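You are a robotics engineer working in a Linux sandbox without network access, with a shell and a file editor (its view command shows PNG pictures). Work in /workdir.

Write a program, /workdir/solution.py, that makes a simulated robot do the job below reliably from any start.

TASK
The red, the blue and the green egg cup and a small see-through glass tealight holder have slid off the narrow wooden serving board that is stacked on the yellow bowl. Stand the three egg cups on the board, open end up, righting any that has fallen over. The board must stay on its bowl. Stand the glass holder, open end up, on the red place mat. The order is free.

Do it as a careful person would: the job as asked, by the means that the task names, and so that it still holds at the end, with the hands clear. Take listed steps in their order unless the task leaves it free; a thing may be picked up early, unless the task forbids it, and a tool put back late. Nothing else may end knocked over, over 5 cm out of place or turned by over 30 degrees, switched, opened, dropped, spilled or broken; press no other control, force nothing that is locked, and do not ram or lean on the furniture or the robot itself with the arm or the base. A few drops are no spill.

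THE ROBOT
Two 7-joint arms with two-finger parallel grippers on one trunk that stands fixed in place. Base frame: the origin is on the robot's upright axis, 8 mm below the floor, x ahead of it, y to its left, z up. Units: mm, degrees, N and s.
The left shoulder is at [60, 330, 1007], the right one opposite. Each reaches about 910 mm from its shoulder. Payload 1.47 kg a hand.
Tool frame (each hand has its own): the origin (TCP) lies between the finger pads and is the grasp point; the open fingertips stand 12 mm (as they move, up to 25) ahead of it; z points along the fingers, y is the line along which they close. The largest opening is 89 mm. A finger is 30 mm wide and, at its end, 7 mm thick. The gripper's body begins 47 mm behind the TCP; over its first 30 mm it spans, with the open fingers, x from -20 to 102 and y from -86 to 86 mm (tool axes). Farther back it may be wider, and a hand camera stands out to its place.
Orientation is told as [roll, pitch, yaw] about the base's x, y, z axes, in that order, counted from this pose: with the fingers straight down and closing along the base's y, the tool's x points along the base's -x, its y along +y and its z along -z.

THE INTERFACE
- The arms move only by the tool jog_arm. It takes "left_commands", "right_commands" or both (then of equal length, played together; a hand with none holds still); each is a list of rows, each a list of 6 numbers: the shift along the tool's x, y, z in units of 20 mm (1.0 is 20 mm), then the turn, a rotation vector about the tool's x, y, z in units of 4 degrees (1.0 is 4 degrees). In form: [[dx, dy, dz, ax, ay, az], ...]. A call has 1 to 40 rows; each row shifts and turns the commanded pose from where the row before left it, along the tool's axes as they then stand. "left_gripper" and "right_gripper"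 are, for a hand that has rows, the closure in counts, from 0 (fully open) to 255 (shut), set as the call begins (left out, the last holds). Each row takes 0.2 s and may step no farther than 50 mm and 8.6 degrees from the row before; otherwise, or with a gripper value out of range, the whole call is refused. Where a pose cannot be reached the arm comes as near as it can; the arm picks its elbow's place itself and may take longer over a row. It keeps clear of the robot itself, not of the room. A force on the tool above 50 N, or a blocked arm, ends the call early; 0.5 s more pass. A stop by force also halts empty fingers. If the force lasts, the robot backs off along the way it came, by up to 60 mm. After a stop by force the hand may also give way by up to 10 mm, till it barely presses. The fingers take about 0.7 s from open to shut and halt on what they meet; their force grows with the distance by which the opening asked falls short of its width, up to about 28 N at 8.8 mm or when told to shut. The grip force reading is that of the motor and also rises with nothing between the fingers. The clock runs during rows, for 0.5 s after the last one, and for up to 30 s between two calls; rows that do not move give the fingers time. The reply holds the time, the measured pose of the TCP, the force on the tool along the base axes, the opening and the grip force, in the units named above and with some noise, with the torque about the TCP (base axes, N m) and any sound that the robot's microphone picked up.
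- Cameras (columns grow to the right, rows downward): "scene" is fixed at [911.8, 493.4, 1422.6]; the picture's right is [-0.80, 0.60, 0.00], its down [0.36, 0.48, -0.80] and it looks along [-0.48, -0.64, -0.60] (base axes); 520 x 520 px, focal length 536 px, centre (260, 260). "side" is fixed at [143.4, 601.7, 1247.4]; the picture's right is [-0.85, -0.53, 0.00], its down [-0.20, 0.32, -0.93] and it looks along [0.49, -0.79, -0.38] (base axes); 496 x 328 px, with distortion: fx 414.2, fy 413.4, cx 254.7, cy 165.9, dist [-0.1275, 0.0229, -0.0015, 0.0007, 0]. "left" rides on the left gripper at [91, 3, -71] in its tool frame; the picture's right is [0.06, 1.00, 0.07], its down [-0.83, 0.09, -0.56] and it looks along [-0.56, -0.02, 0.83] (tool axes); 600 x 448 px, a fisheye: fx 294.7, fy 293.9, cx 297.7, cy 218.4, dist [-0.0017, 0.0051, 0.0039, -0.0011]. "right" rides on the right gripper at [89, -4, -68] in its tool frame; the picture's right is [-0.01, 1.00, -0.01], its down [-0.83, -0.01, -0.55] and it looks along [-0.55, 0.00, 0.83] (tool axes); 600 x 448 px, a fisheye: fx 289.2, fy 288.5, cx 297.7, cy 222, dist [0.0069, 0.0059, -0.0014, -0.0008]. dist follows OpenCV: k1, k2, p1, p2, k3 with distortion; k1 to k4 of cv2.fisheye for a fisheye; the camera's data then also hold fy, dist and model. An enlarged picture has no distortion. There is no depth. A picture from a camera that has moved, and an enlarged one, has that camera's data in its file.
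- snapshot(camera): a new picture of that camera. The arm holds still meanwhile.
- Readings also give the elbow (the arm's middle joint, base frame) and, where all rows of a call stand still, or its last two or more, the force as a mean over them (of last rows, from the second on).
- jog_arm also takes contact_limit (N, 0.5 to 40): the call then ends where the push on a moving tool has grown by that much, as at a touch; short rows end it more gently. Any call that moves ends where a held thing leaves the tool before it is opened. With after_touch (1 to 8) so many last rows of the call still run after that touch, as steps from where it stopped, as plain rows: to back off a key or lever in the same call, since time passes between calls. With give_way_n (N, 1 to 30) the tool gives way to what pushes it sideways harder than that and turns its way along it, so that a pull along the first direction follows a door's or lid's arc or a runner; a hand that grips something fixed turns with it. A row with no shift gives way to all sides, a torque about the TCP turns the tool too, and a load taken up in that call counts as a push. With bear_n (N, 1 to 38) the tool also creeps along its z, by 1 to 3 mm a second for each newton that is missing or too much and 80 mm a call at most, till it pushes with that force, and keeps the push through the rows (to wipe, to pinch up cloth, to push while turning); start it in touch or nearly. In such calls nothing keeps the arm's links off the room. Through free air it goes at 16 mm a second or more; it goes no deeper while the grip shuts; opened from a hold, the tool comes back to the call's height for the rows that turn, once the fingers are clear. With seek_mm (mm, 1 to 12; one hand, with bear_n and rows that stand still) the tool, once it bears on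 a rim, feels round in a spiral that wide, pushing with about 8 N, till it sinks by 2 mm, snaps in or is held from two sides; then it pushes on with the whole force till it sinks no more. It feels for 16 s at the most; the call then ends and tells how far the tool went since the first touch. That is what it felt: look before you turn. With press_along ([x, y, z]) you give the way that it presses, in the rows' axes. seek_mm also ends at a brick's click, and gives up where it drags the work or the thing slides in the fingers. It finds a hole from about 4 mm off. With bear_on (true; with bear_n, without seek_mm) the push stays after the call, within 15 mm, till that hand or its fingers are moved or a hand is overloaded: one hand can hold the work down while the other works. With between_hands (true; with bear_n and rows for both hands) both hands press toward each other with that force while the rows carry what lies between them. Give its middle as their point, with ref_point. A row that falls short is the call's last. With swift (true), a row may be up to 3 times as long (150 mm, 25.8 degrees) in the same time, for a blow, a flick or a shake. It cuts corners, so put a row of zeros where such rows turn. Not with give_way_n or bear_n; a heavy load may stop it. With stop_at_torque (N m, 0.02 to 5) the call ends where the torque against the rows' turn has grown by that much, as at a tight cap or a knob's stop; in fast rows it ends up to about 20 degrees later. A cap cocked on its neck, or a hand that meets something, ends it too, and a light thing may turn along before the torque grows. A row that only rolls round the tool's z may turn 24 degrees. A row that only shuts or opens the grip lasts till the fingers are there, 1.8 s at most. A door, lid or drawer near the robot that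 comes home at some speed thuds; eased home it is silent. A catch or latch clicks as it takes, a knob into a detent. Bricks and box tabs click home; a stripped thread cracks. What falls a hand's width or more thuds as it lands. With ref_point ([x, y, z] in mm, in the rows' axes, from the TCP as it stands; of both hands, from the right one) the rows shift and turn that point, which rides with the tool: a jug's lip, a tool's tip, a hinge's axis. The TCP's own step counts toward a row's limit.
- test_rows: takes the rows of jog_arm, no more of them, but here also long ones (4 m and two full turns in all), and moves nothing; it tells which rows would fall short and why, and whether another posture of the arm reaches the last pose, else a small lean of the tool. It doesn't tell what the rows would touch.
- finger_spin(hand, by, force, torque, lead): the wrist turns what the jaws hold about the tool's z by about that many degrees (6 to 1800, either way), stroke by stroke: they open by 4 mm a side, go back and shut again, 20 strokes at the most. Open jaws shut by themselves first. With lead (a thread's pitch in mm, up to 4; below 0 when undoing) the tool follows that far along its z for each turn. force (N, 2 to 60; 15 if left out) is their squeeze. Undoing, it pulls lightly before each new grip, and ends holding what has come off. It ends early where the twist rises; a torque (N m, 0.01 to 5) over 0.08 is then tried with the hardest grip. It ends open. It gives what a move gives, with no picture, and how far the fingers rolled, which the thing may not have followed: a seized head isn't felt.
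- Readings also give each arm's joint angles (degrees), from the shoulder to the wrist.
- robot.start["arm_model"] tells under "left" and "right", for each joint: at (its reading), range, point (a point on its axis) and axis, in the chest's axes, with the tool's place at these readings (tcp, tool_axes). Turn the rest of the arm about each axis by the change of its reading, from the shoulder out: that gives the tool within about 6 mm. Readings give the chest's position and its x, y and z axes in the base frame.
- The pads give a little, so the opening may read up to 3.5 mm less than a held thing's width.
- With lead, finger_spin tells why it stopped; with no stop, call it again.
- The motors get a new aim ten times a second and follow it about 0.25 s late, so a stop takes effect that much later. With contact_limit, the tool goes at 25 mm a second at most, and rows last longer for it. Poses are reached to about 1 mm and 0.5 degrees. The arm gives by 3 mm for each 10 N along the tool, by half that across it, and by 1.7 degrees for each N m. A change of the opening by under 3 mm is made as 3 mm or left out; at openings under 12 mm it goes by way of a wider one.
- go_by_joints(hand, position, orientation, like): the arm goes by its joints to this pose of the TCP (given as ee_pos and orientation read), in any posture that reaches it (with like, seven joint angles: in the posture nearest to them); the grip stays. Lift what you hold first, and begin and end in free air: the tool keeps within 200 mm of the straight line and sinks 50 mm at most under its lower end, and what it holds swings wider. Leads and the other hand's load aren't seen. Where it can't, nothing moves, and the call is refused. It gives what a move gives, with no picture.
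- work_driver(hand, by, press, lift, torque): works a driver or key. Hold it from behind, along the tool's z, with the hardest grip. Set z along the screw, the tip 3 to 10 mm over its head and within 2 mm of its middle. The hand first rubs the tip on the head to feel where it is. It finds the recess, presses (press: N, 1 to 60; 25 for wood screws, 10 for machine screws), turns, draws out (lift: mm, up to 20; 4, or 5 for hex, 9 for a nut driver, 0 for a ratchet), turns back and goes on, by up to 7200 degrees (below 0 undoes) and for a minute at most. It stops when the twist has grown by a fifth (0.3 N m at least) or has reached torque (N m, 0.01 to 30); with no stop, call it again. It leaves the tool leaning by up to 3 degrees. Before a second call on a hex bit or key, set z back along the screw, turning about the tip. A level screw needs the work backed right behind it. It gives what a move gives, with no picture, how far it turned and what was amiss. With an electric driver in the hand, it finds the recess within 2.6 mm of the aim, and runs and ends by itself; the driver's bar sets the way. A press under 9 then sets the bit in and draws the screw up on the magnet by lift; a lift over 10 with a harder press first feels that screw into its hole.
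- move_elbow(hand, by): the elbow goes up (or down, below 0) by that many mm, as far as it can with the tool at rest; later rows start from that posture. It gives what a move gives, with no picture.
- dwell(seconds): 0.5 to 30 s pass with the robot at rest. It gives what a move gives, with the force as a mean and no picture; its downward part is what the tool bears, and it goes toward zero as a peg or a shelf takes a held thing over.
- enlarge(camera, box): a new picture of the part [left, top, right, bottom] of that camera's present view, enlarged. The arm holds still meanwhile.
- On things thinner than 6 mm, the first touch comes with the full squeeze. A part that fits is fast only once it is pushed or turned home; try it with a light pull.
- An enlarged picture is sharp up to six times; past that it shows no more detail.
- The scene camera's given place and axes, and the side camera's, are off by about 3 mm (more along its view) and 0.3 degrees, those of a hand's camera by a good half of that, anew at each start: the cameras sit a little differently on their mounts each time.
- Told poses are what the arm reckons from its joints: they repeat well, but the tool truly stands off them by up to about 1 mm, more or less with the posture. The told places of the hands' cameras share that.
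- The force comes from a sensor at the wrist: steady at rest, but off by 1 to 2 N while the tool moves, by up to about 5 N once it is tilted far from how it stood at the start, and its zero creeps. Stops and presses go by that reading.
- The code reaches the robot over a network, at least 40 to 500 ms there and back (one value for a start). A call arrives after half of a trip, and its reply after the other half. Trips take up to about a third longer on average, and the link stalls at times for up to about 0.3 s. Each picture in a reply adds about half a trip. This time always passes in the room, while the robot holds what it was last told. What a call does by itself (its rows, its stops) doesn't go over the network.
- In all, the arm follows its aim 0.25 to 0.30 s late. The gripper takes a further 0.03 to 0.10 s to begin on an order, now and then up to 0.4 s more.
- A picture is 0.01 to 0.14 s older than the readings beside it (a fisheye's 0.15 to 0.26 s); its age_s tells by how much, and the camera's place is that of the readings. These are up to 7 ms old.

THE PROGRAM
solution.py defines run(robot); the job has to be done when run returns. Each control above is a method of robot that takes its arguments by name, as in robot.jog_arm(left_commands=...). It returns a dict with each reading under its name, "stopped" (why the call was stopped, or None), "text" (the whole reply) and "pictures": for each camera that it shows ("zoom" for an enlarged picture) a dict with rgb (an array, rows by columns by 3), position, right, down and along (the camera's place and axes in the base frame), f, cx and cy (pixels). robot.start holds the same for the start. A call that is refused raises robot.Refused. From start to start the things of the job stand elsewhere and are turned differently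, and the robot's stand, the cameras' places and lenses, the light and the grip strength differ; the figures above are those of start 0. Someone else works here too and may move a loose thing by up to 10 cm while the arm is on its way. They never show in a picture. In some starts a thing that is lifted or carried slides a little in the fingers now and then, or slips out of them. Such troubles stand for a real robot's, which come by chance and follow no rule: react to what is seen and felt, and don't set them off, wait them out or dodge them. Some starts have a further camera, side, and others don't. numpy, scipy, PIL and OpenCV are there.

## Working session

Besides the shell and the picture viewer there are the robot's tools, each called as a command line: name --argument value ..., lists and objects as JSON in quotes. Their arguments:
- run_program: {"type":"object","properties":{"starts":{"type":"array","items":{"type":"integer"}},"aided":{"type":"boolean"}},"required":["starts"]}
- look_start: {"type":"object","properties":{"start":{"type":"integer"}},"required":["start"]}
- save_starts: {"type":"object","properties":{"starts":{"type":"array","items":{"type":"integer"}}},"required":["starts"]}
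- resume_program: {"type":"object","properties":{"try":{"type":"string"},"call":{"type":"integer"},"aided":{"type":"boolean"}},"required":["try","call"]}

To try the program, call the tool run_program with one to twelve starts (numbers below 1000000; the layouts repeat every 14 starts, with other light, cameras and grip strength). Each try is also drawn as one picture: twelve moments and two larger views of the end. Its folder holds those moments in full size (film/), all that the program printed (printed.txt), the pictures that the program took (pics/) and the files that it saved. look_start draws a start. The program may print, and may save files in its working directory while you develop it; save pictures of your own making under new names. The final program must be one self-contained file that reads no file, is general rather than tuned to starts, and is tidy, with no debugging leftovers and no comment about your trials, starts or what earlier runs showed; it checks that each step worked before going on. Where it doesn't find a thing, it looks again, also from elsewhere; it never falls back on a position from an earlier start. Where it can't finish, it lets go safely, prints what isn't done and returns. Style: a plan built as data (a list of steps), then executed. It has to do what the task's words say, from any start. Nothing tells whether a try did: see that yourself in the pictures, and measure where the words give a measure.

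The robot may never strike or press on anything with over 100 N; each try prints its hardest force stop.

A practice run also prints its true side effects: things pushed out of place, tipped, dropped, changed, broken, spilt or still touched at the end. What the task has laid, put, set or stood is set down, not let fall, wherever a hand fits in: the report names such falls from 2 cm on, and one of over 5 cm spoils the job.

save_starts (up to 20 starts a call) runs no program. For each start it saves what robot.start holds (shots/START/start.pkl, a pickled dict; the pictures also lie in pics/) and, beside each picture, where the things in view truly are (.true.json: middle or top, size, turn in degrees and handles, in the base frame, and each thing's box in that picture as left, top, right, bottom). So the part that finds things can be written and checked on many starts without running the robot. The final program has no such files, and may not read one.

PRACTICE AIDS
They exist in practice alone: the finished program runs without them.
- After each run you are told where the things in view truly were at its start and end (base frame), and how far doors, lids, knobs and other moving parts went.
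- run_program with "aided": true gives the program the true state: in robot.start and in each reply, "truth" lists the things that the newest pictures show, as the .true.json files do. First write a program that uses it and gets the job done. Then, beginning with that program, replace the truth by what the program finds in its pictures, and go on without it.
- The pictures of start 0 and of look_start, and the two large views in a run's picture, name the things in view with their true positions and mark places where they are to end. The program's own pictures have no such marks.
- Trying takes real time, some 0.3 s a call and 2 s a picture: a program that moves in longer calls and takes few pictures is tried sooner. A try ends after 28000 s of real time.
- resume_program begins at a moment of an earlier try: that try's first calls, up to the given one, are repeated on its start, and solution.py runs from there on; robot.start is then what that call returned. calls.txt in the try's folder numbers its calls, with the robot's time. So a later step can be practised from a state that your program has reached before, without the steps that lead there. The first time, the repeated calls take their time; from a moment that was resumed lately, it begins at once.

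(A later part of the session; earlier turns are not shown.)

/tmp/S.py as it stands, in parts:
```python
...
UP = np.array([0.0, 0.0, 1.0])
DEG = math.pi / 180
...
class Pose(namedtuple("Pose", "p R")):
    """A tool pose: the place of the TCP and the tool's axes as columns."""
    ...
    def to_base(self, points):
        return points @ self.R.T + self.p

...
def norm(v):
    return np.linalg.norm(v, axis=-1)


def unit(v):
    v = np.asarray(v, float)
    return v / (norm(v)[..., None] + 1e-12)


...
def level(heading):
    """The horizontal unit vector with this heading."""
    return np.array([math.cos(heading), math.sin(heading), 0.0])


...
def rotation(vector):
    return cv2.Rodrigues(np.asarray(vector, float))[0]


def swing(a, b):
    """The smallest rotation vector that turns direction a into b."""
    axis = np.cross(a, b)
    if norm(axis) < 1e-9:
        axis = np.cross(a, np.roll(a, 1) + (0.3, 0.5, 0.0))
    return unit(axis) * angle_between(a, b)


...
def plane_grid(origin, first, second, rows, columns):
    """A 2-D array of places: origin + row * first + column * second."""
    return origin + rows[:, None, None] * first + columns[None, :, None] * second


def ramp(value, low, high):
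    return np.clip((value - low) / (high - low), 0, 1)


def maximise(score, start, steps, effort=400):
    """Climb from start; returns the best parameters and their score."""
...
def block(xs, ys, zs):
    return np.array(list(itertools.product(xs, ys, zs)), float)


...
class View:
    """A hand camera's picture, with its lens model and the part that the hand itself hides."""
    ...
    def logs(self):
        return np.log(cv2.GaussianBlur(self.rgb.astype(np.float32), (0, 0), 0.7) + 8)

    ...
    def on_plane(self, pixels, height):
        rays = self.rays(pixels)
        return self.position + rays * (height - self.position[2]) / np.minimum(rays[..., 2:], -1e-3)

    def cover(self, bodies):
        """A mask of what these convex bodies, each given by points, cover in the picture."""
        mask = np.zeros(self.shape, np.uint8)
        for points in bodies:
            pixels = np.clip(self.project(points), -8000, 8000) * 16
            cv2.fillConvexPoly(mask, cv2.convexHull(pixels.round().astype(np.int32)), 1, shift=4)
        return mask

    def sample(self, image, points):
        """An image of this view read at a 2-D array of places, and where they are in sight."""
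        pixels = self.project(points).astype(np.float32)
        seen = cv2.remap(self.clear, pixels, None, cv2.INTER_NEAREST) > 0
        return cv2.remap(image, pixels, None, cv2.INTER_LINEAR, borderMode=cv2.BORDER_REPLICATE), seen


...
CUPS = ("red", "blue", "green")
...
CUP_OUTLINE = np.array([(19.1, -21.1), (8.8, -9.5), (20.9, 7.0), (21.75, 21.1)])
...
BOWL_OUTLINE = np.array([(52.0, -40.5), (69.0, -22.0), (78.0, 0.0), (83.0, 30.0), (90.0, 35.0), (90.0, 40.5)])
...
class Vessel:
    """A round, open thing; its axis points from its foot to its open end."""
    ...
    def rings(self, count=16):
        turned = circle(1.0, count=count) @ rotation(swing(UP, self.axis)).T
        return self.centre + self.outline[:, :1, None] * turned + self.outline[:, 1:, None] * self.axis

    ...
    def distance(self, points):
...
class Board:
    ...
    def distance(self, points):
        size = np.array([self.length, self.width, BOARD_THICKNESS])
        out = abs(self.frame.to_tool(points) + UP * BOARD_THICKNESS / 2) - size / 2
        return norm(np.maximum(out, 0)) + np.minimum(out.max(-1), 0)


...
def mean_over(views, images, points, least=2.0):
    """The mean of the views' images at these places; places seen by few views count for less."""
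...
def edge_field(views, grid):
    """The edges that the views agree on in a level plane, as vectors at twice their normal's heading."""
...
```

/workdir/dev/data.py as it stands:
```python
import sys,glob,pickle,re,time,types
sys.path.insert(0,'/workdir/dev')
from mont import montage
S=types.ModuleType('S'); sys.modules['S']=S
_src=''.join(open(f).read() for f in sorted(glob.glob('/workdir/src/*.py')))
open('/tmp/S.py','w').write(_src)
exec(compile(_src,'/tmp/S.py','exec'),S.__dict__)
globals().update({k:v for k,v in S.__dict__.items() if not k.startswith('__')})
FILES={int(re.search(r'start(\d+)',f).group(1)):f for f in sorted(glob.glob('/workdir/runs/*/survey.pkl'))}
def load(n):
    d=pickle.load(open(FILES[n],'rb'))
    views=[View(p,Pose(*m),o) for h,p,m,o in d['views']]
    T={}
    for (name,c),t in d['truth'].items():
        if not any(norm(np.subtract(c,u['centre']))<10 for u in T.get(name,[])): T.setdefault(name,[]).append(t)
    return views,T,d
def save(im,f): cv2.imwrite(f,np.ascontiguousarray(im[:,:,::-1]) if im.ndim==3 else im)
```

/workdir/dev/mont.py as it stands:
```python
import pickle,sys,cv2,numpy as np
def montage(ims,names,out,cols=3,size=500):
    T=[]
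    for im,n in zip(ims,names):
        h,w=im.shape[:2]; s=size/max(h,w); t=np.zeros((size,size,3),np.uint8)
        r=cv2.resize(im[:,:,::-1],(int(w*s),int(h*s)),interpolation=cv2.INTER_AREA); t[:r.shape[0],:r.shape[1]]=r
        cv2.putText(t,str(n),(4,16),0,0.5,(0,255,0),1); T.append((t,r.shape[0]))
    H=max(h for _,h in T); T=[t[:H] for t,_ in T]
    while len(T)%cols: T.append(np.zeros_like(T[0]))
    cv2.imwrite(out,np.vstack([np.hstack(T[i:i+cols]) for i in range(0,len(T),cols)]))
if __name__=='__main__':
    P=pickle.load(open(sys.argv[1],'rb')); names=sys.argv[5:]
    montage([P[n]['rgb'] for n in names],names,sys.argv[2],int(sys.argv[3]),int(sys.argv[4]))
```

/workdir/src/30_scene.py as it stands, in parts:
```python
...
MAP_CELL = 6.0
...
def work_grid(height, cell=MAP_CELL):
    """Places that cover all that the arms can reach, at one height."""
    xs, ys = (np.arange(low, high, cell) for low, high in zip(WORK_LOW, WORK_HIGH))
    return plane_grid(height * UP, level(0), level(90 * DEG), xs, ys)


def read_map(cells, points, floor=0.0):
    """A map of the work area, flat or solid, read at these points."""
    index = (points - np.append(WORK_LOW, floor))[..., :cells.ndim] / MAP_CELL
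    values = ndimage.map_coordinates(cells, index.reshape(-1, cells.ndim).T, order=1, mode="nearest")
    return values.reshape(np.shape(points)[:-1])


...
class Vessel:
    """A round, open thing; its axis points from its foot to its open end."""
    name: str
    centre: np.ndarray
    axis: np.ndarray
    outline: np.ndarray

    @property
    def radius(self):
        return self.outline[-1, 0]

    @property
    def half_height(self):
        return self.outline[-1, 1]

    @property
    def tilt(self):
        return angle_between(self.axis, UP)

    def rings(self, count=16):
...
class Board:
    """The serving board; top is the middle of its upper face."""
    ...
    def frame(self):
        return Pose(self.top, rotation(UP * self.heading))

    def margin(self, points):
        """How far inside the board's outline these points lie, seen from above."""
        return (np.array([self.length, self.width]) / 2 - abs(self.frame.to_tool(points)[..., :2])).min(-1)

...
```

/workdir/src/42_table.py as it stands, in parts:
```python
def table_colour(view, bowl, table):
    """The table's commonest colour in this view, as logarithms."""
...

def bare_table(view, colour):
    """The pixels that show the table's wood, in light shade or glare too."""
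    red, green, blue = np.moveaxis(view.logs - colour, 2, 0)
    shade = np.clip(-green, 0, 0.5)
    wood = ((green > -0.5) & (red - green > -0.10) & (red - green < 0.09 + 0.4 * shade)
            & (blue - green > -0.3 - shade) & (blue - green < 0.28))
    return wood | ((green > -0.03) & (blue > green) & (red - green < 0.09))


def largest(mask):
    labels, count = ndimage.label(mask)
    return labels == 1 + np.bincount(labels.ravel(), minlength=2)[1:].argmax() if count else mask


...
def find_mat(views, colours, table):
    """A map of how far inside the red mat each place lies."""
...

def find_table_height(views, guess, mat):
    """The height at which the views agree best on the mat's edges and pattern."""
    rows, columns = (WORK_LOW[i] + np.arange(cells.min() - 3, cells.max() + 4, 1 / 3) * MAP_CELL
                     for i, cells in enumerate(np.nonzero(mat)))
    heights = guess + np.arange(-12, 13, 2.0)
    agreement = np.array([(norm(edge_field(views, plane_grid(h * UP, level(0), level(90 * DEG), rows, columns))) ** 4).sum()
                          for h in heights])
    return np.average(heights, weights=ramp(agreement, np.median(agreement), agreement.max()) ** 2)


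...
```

View /workdir/view/a.png

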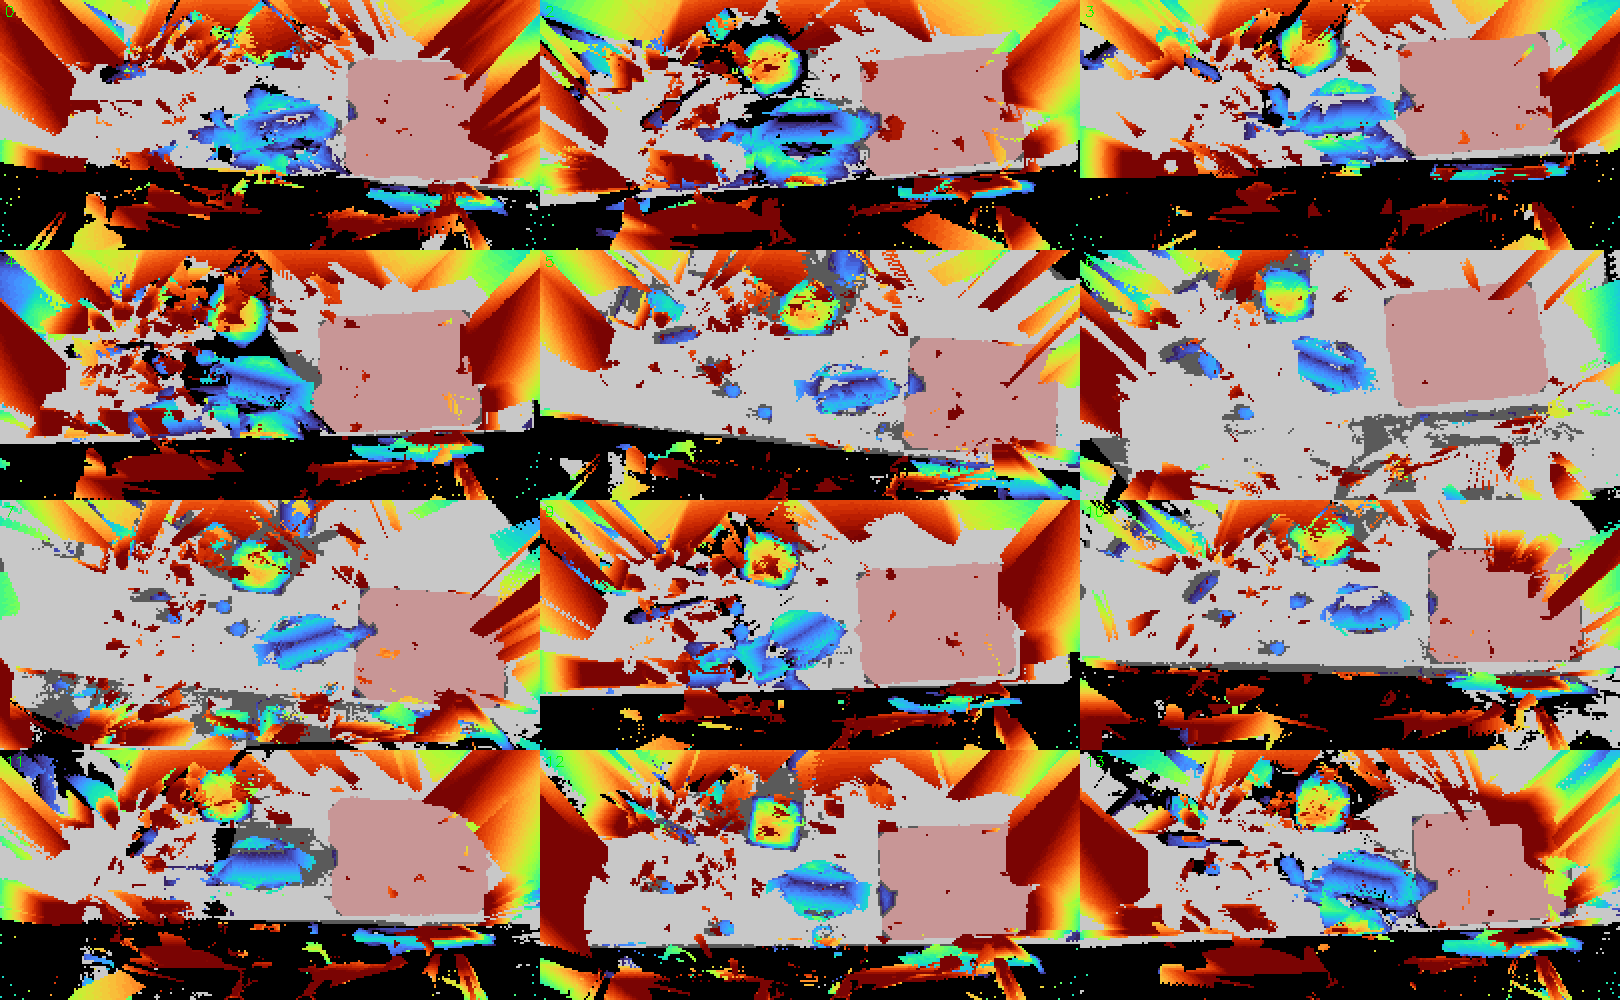

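```bash
cd /workdir && python3 - <<'E'
s=open('src/42_table.py').read()
a=s.index('def bare_table'); b=s.index('def largest')
s=s[:a]+s[b:]
a=s.index('def find_table_height')
s=s[:a]+'''def find_table_top(views, bowl, table):
    """A map of how far behind the table's near edge each place lies."""
    grid = work_grid(table, 3.0)
    edges, best = edge_field(views, grid), (0.0, 0.0, 0.0)
    for heading in np.arange(-25, 25, 0.5) * DEG:
        depth = (bowl - grid) @ level(heading)
        front = (depth > 60) & (depth < 330)
        votes = np.bincount((depth[front] / 3).round().astype(int), edges[front] @ level(2 * heading)[:2])
        best = max(best, (votes.max(), 3.0 * votes.argmax(), heading))
    return (work_grid(table) - bowl) @ level(best[2]) + best[1]


def backgrounds(views, colours, table, mat, top):
    """For each view, the pixels that show nothing but table, mat or floor."""
    shade = mean_over(views, [v.logs[..., 1] - c[1] for v, c in zip(views, colours)], work_grid(table))
    darkest = np.clip(0.72 * np.percentile(shade[mat > 0], 12), -0.9, -0.4)
    for view, colour in zip(views, colours):
        red, green, blue = np.moveaxis(view.logs - colour, 2, 0)
        ground = view.on_plane(view.pixels, table)
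        inside = read_map(top, ground)
        floor, warmth = (inside < 0) & (view.clear > 0), red - blue
        plain = (green > darkest) & (red - green > -0.25)
        plain &= cv2.morphologyEx(green, cv2.MORPH_GRADIENT, np.ones((3, 3))) < 0.2
        if floor.any():
            plain[floor] = warmth[floor] < np.median(warmth[floor]) + 0.15
        plain |= (read_map(ndimage.grey_dilation(mat, 3), ground) > 0) | (abs(inside) < 9)
        yield cv2.morphologyEx(np.uint8(plain), cv2.MORPH_OPEN, np.ones((9, 9), np.uint8))


def map_clutter(views, plains, table, board):
    """A map of how tall things stand: the air is empty where views see the background through it."""
    air = np.stack([work_grid(table + height) for height in np.arange(3, 250, MAP_CELL)], 2)
    flat = air.reshape(air.shape[0], -1, 3)
    empty, looks = 0, 0
    for view, plain in zip(views, plains):
        kind, seen = view.sample(np.where(view.cover([board.corners]), 2, plain).astype(np.uint8), flat)
        seen &= (kind < 2) | (flat[..., 2] > board.top[2])
        empty, looks = empty + (seen & (kind > 0)), looks + seen
    solid = ((empty < 2) & (empty < 0.21 * looks) & (looks >= 2)).reshape(air.shape[:3])
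    layer, heights = solid[..., 0], np.zeros(air.shape[:2])
    for k in range(solid.shape[2]):
        layer = ndimage.binary_dilation(layer) & solid[..., k:k + 3].any(2)
        heights[layer & solid[..., k]] = (k + 1) * MAP_CELL
    return ndimage.grey_opening(heights, 2)


'''
open('src/42_table.py','w').write(s)
s=open('src/30_scene.py').read()
s=s.replace('''    def margin(self''','''    @property
    def corners(self):
        return self.frame.to_base(block((-0.5, 0.5), (-0.5, 0.5), (0,)) * (self.length, self.width, 0))

    def margin(self''')
open('src/30_scene.py','w').write(s)
E
cat > /tmp/t.py <<'E'
import sys; sys.path.insert(0,'dev')
from data import *
ims=[];names=[];cache=pickle.load(open('/tmp/cache.pkl','rb'))
for n in sorted(FILES)[:12]:
    views,T,d=load(n); t=time.time()
    rim,q,table=cache[n]; board=Board(q[:3]+1.5*UP,*q[3:])
    cols=[table_colour(v,rim,table) for v in views]
    mat=find_mat(views[2:],cols[2:],table)
    top=find_table_top(views[2:],rim,table)
    plains=list(backgrounds(views,cols,table,mat,top))
    H=map_clutter(views,plains,table,board)
    im=cv2.applyColorMap(np.uint8(np.minimum(H,255)),cv2.COLORMAP_TURBO)[:,:,::-1].copy(); im[(H==0)]=(0,0,0); im[(H==0)&(top>0)]=(190,190,190); im[(H==0)&(mat>0)]=(200,150,150)
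    ims.append(cv2.resize(im[::-1,::-1],None,fx=2,fy=2,interpolation=0)); names.append(n)
print(time.time()-t)
montage(ims[:12],names,'view/a.png',3,540)
E
python3 /tmp/t.py
```

```text
3.655763864517212
```

View /workdir/view/a.png

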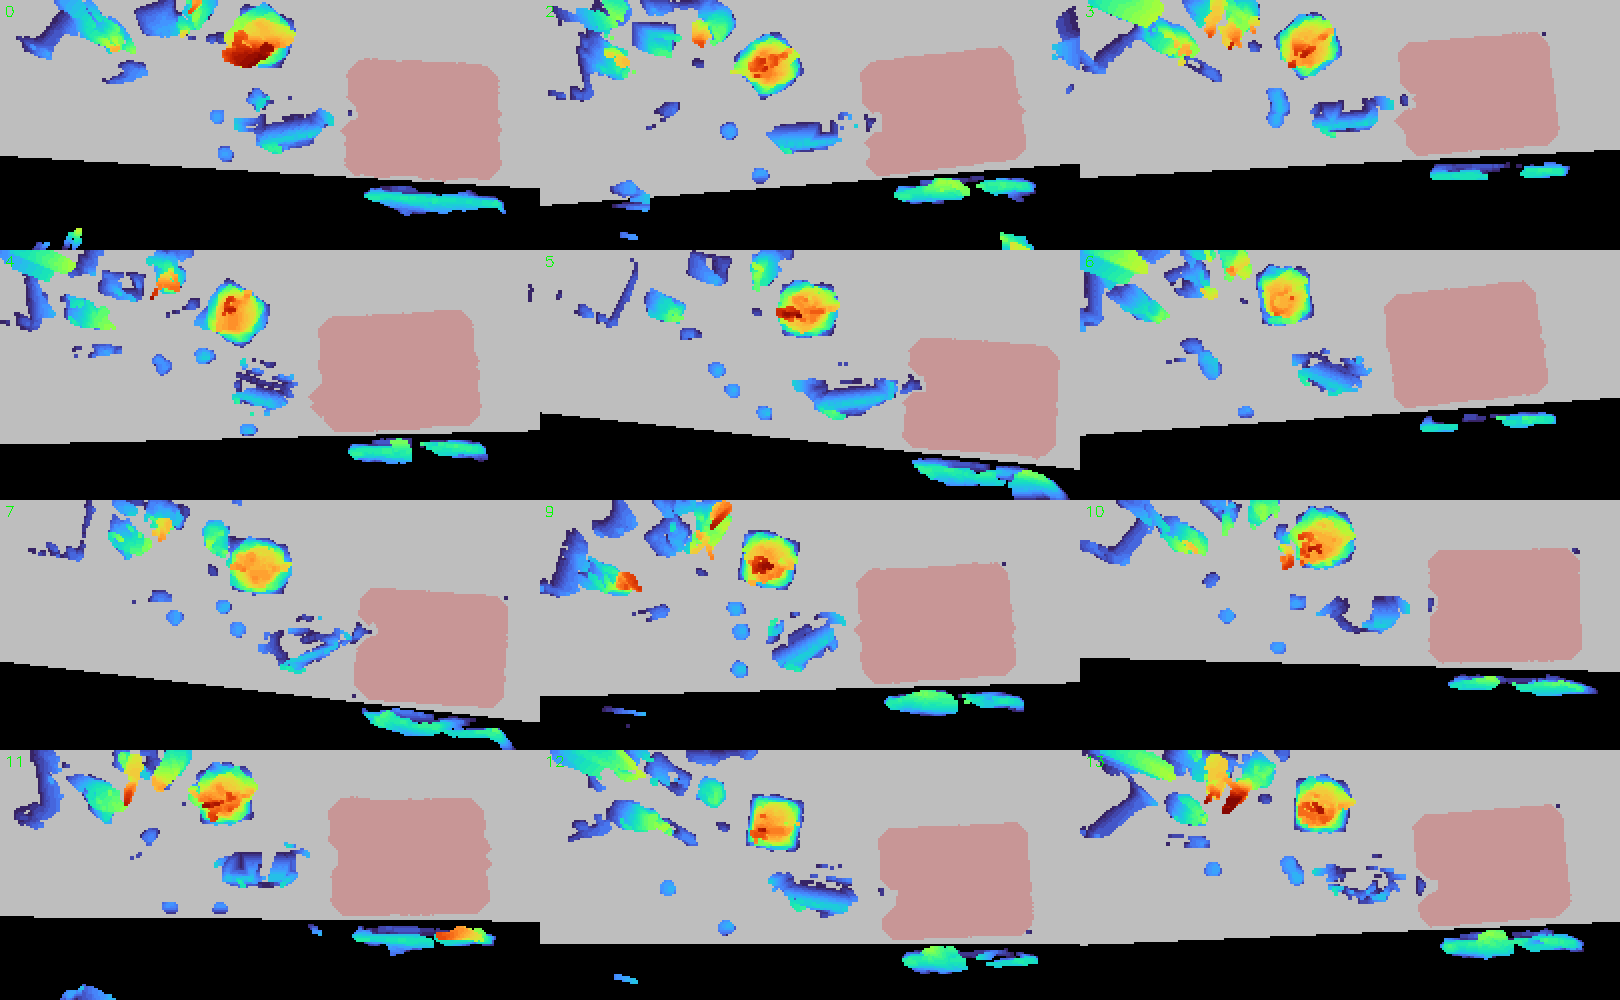

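```bash
cd /workdir && cat > /tmp/t.py <<'E'
import sys; sys.path.insert(0,'dev')
from data import *
np.set_printoptions(precision=2,suppress=True,linewidth=200,floatmode='fixed')
for n in sorted(FILES):
    views,T,d=load(n)
    acc={};bg=[]
    for name,c,p,m,o in d['zooms']:
        if name!='egg cup': continue
        v=View(p,Pose(*m),o); c=np.array(c); L=cv2.blur(v.logs,(3,3))
        cup=Vessel('x',c,UP,CUP_OUTLINE)
        t=min(T['egg cup'],key=lambda t:norm(c-t['centre']))
        r=cup.rings(); mask=v.cover([r[1:].reshape(-1,3),r[:2].reshape(-1,3)])
        F=np.dstack([L[...,0]-L[...,1],L[...,2]-L[...,1],L[...,1]]); B=np.median(F[v.clear>0],0); F[...,2]-=B[2]
        mk=(cv2.erode(mask,np.ones((15,15)))>0)&(v.clear>0)
        if t['tilt']>5: mk&=F[...,0]>0.6
        acc.setdefault(tuple(t['centre']),[]).append(F[mk]); bg.append(B)
    out=[]
    for k,f in acc.items():
        f=np.vstack(f); m=np.median(f,0); col='R' if m[0]>0.4 else 'B' if m[1]>0 else 'G'
        g={'R':f[:,0],'B':f[:,1]-f[:,0],'G':-f[:,0]}[col]
        out.append('%s %s %s'%(col,m,np.percentile(g,[10,90])))
    print(n,np.median(bg,0)[:2],*sorted(out))
E
python3 /tmp/t.py
```

```text
0 [ 0.25 -0.43] B [-0.03  0.23 -0.92] [-0.29  0.80] G [-0.05 -0.60 -0.65] [-0.13  0.25] R [ 1.06 -0.37 -1.07] [0.72 1.24]
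2 [ 0.16 -0.73] B [-0.18  0.14 -1.20] [-0.12  0.83] G [-0.06 -0.76 -0.87] [-0.09  0.23] R [ 1.22  0.19 -1.41] [0.69 1.48]
3 [ 0.20 -0.44] B [-0.08  0.23 -0.98] [-0.09  0.77] G [-0.02 -0.50 -0.89] [-0.40  0.18] R [ 0.94 -0.06 -1.19] [0.21 1.31]
4 [ 0.19 -0.79] B [-0.05  0.18 -0.98] [-0.11  0.73] G [-0.03 -0.57 -0.51] [-0.16  0.16] R [ 0.98 -0.16 -1.06] [0.70 1.18]
5 [ 0.18 -0.63] B [-0.25  0.22 -0.77] [-0.08  1.11] G [-0.09 -0.76 -0.59] [-0.18  0.31] R [ 1.22  0.22 -1.22] [0.61 1.81]
6 [ 0.24 -0.23] B [-0.10  0.21 -0.79] [-0.45  0.89] G [-0.05 -0.61 -0.58] [-0.10  0.23] R [ 1.14  0.17 -1.12] [0.74 1.59]
7 [ 0.21 -0.17] B [-0.16  0.30 -0.76] [0.04 0.95] G [-0.13 -0.51 -0.50] [-0.02  0.30] R [ 0.98 -0.07 -1.02] [0.57 1.32]
9 [ 0.26 -0.89] B [-0.10  0.27 -0.95] [-0.14  0.87] G [-0.08 -0.68 -0.75] [-0.08  0.29] R [ 1.17 -0.23 -1.34] [0.66 1.57]
10 [ 0.12 -0.64] B [-0.15  0.19 -0.71] [-0.15  0.77] G [-0.14 -0.51 -0.55] [-0.02  0.29] R [ 0.90 -0.19 -0.87] [0.73 1.07]
11 [ 0.25 -0.41] B [-0.13  0.32 -0.81] [0.05 0.90] G [-0.15 -0.57 -0.55] [-0.02  0.32] R [ 0.94 -0.52 -1.15] [0.71 1.10]
12 [ 0.14 -0.36] B [-0.16  0.30 -0.91] [0.03 0.86] G [-0.13 -0.56 -0.84] [-0.10  0.32] R [ 0.90 -0.24 -0.93] [0.69 1.07]
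13 [ 0.14 -0.58] B [-0.11  0.24 -0.83] [-0.08  0.93] G [-0.01 -0.53 -0.76] [-0.16  0.20] R [ 1.12  0.17 -1.23] [0.65 1.51]
15 [ 0.13 -0.55] B [-0.16  0.22 -0.89] [-0.23  0.88] G [-0.07 -0.63 -0.61] [-0.15  0.26] R [ 1.30  0.34 -1.26] [0.89 1.55]
```

```bash
cd /workdir && cat > src/44_cups.py <<'E'
def cup_colours(logs, background):
    """How surely each pixel shows each cup's glaze, from 0 to 1."""
    red, green, blue = np.moveaxis(logs, -1, 0)
    warmth = background[0] - background[1]
    reddish = max(0.55, warmth + 0.35)
    return {"red": ramp(red - green, reddish, reddish + 0.3),
            "blue": ramp(blue - red, 0.1, 0.35) * ramp(blue - green, 0, 0.12) * ramp(background[0] - red, 0.15, 0.4),
            "green": (ramp(green - red + warmth, 0.08, 0.2) * ramp(green - blue, 0.15, 0.35)
                      * ramp(background[0] - red, 0.25, 0.5))}


class Patch:
    """The part of a view round one cup, as evidence for (+1) and against (-1) the cup being there."""

    def __init__(self, view, name, centre, cell, hidden=None):
        self.eye, self.range = view.position, norm(centre - view.position)
        self.axes = rotation(swing(view.axes[:, 2], centre - view.position)) @ view.axes
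        self.cell, self.half = cell, int(54 / cell)
        span = np.arange(-self.half, self.half + 1) * cell
        grid = plane_grid(centre, self.axes[:, 1], self.axes[:, 0], span, span)
        logs, seen = view.sample(view.logs, grid)
        shown = logs[seen] if seen.any() else logs[0]
        colours = cup_colours(logs, np.median(shown[shown[:, 1] >= np.median(shown[:, 1])], 0))
        if hidden is not None:
            coarse = cv2.resize(grid, (30, 30))
            seen &= cv2.resize(np.float32(hidden(coarse, self.eye)), seen.shape) < 0.3
        warmth = logs[..., 0] - logs[..., 1] - np.median(shown[:, 0] - shown[:, 1])
        murky = ramp(np.median(shown[:, 0]) - logs[..., 0], 0.3, 0.6) * ramp(-warmth, -0.03, 0.05)
        doubt = np.max([murky, *colours.values()], 0)
        self.seen, self.own = seen, colours[name] * seen
        filled = ndimage.binary_fill_holes(self.own > 0.5)
        self.evidence = np.float32(np.maximum(self.own - (1 - self.own) * (1 - 0.85 * doubt), 1.5 * filled - 1) * seen)

    def silhouette(self, rings):
        q = (rings - self.eye) @ self.axes
        pixels = (16 * (q[..., :2] / q[..., 2:] * self.range / self.cell + self.half)).round().astype(np.int32)
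        mask = np.zeros(self.evidence.shape, np.uint8)
        for part in (pixels[:2], pixels[1:]):
            cv2.fillConvexPoly(mask, cv2.convexHull(part.reshape(-1, 2)), 255, cv2.LINE_AA, 4)
        return np.float32(mask) ** 2 / 255 ** 2

    def support(self, rings):
        return float(self.silhouette(rings).ravel() @ self.evidence.ravel()) * self.cell ** 2 / 1500


def support(patches, cup):
    rings = cup.rings()
    return sum(patch.support(rings) for patch in patches)


def likeness(patches, cup):
    """How well the cup's outline matches the colour in the patches: 1 at best, near 0 for other things."""
    inside = outside = area = 0.0
    for patch in patches:
        mask = patch.silhouette(cup.rings())
        around = cv2.dilate(mask, np.ones((int(20 / patch.cell) | 1,) * 2, np.uint8)) - mask
        inside += (mask * (patch.evidence > 0.1)).sum() * patch.cell ** 2
        outside += (around * patch.own).sum() * patch.cell ** 2
        area += (mask * patch.seen).sum() * patch.cell ** 2
    return (inside - outside) / max(area, 700)


def refine_cup(patches, cup, floor=None, resize=False, effort=250):
    """Shift and turn the cup until its outline fits best; with floor, it keeps touching that height."""
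    sideways = rotation(swing(UP, cup.axis))[:, :2]

    def varied(q):
        trial = replace(cup, centre=cup.centre + q[:3], axis=unit(cup.axis + sideways @ q[3:5]))
        if resize:
            trial = replace(trial, outline=CUP_OUTLINE * np.clip(q[5], 0.93, 1.07))
        return trial

    def score(q):
        trial = varied(q)
        gap = 0.0 if floor is None else trial.rings()[..., 2].min() - floor
        return support(patches, trial) - 0.004 * len(patches) * math.hypot(gap, 1)

    size = cup.radius / CUP_OUTLINE[-1, 0]
    q, best = maximise(score, [0.0] * 5 + [size] * resize, [3, 3, 3, 0.25, 0.25] + [0.03] * resize, effort)
    return varied(q), best


def fit_cup(patches, cup, floor):
    """The pose of a cup near its given place, whichever way up it is."""
    axes = [UP, -UP] + [unit(level(h) + UP * rise) for rise, step in ((0, 45), (1.1, 90), (-1.1, 120))
                        for h in np.arange(0, 360, step) * DEG]
    trials = [refine_cup(patches, replace(cup, axis=axis), floor, effort=70) for axis in axes]
    trials = [refine_cup(patches, trial, floor) for trial, _ in sorted(trials, key=lambda t: -t[1])[:4]]
    return refine_cup(patches, max(trials, key=lambda t: t[1])[0], floor, resize=True)[0]


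E
cat > /tmp/t.py <<'E'
import sys; sys.path.insert(0,'dev')
from data import *
np.set_printoptions(precision=1,suppress=True,linewidth=200,floatmode='fixed')
cache=pickle.load(open('/tmp/cache.pkl','rb')); ims=[];names=[]
for n in sorted(FILES):
    views,T,d=load(n); t0=time.time()
    rim,q,table=cache[n]; board=Board(q[:3]+1.5*UP,*q[3:]); tz=T['tealight holder'][0]['foot_top_z'][0]
    bowl=Vessel('bowl',np.r_[rim[:2],tz+40.5],UP,BOWL_OUTLINE)
    def hidden(P,eye):
        X=P[...,None,:]+unit(eye-P)[...,None,:]*np.arange(20,200,5)[:,None]
        return (np.minimum(board.distance(X),bowl.distance(X))<3).any(-1)
    out=[]
    for t in T['egg cup']:
        c=np.array(t['centre']); V=[View(p,Pose(*m),o) for name,cc,p,m,o in d['zooms'] if norm(c-cc)<5]
        c0=c+[4,-3,0]
        name=max(CUPS,key=lambda nm: sum(Patch(v,nm,c,1.5).own[26:47,26:47].sum() for v in V))
        P=[Patch(v,name,c0,0.8,hidden) for v in V]
        cup=fit_cup(P,Vessel(name,c0,UP,CUP_OUTLINE),tz)
        out.append('%s %s tilt %.0f/%d D %.1f/%d L %.2f'%(name[0],cup.centre-c,cup.tilt/DEG,t['tilt'],2*cup.radius,t['size'][0],likeness(P,cup)))
        if n in(3,6,12):
            for p in P[1:]:
                im=np.dstack([np.uint8(127+127*p.evidence)]*3); im=cv2.resize(im,None,fx=2,fy=2)
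                m=cv2.resize(p.silhouette(cup.rings()),None,fx=2,fy=2)>0.5
                im[m&~ndimage.binary_erosion(m)]=(255,0,0); ims.append(im[45:-45,45:-45]); names.append(f'{n}{name}')
    print(n,' | '.join(out),'%.0fs'%(time.time()-t0))
montage(ims,names,'view/a.png',9,180)
E
python3 /tmp/t.py
```

```text
0 g [ 3.1  1.1 -1.0] tilt 3/0 D 40.8/42 L 0.85 | b [ 3.2  0.6 -0.9] tilt 3/0 D 40.5/42 L 0.82 | r [ 4.2  0.0 -2.4] tilt 86/88 D 40.6/42 L 0.89 4s
2 g [ 3.4 -0.6  0.1] tilt 2/0 D 45.4/46 L 0.89 | b [2.4 0.8 1.4] tilt 6/0 D 44.4/46 L 0.88 | r [4.3 0.5 0.4] tilt 179/180 D 45.3/46 L 0.90 3s
3 g [3.8 1.6 2.8] tilt 6/0 D 41.3/44 L 0.79 | b [2.9 1.1 0.8] tilt 1/0 D 42.2/44 L 0.82 | r [3.8 1.1 0.8] tilt 1/0 D 42.2/44 L 0.77 3s
4 g [ 3.0 -3.7  4.0] tilt 164/0 D 43.5/45 L 0.84 | b [ 1.0  1.1 -1.8] tilt 4/0 D 41.8/45 L 0.83 | r [ 1.6 -0.3 -2.7] tilt 88/88 D 42.8/45 L 0.85 3s
5 g [ 1.5  2.0 -1.3] tilt 2/0 D 41.8/44 L 0.85 | b [ 0.9  2.9 -0.8] tilt 1/0 D 42.0/44 L 0.86 | r [ 1.6  3.2 -0.2] tilt 1/0 D 42.2/44 L 0.89 3s
6 g [ 1.1  0.7 -0.9] tilt 1/0 D 41.2/43 L 0.80 | b [ 1.9  1.6 -0.3] tilt 2/0 D 41.1/43 L 0.76 | r [ 1.7  0.4 -1.8] tilt 38/37 D 41.7/43 L 0.86 4s
7 g [ 0.8 -0.6  2.0] tilt 1/0 D 41.0/43 L 0.83 | b [0.7 0.4 1.7] tilt 1/0 D 41.3/43 L 0.86 | r [ 0.3 -0.5  2.3] tilt 1/0 D 41.2/43 L 0.89 5s
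9 g [0.7 1.1 1.2] tilt 1/0 D 43.4/45 L 0.87 | b [-0.2  1.8  0.5] tilt 1/0 D 43.2/45 L 0.89 | r [0.4 0.7 0.4] tilt 1/0 D 43.5/45 L 0.87 4s
10 g [ 2.2  2.1 -0.3] tilt 1/0 D 40.5/43 L 0.74 | b [ 3.1  2.8 -1.0] tilt 2/0 D 40.9/43 L 0.86 | r [ 3.4  2.7 -0.3] tilt 88/88 D 40.5/43 L 0.86 5s
11 g [-0.5  1.7  1.4] tilt 2/0 D 41.9/43 L 0.83 | b [-0.5  1.4  1.0] tilt 1/0 D 42.0/43 L 0.91 | r [-0.8  1.5 -0.1] tilt 87/86 D 40.5/43 L 0.90 3s
12 g [-0.4  0.3  0.4] tilt 0/0 D 42.8/44 L 0.84 | b [-0.7  0.2  0.4] tilt 1/0 D 42.6/44 L 0.86 | r [-0.9  1.9 -0.8] tilt 179/180 D 42.2/44 L 0.83 5s
13 g [-0.3  1.4  0.5] tilt 2/0 D 40.5/43 L 0.49 | b [1.6 1.4 1.5] tilt 4/0 D 41.0/43 L 0.87 | r [1.3 0.6 0.9] tilt 1/0 D 41.7/43 L 0.89 5s
15 g [0.1 4.5 2.0] tilt 8/0 D 40.5/43 L 0.79 | b [-0.5  3.6  3.1] tilt 2/0 D 41.6/43 L 0.82 | r [ 0.8  3.4 -0.1] tilt 87/88 D 41.7/43 L 0.90 5s
```

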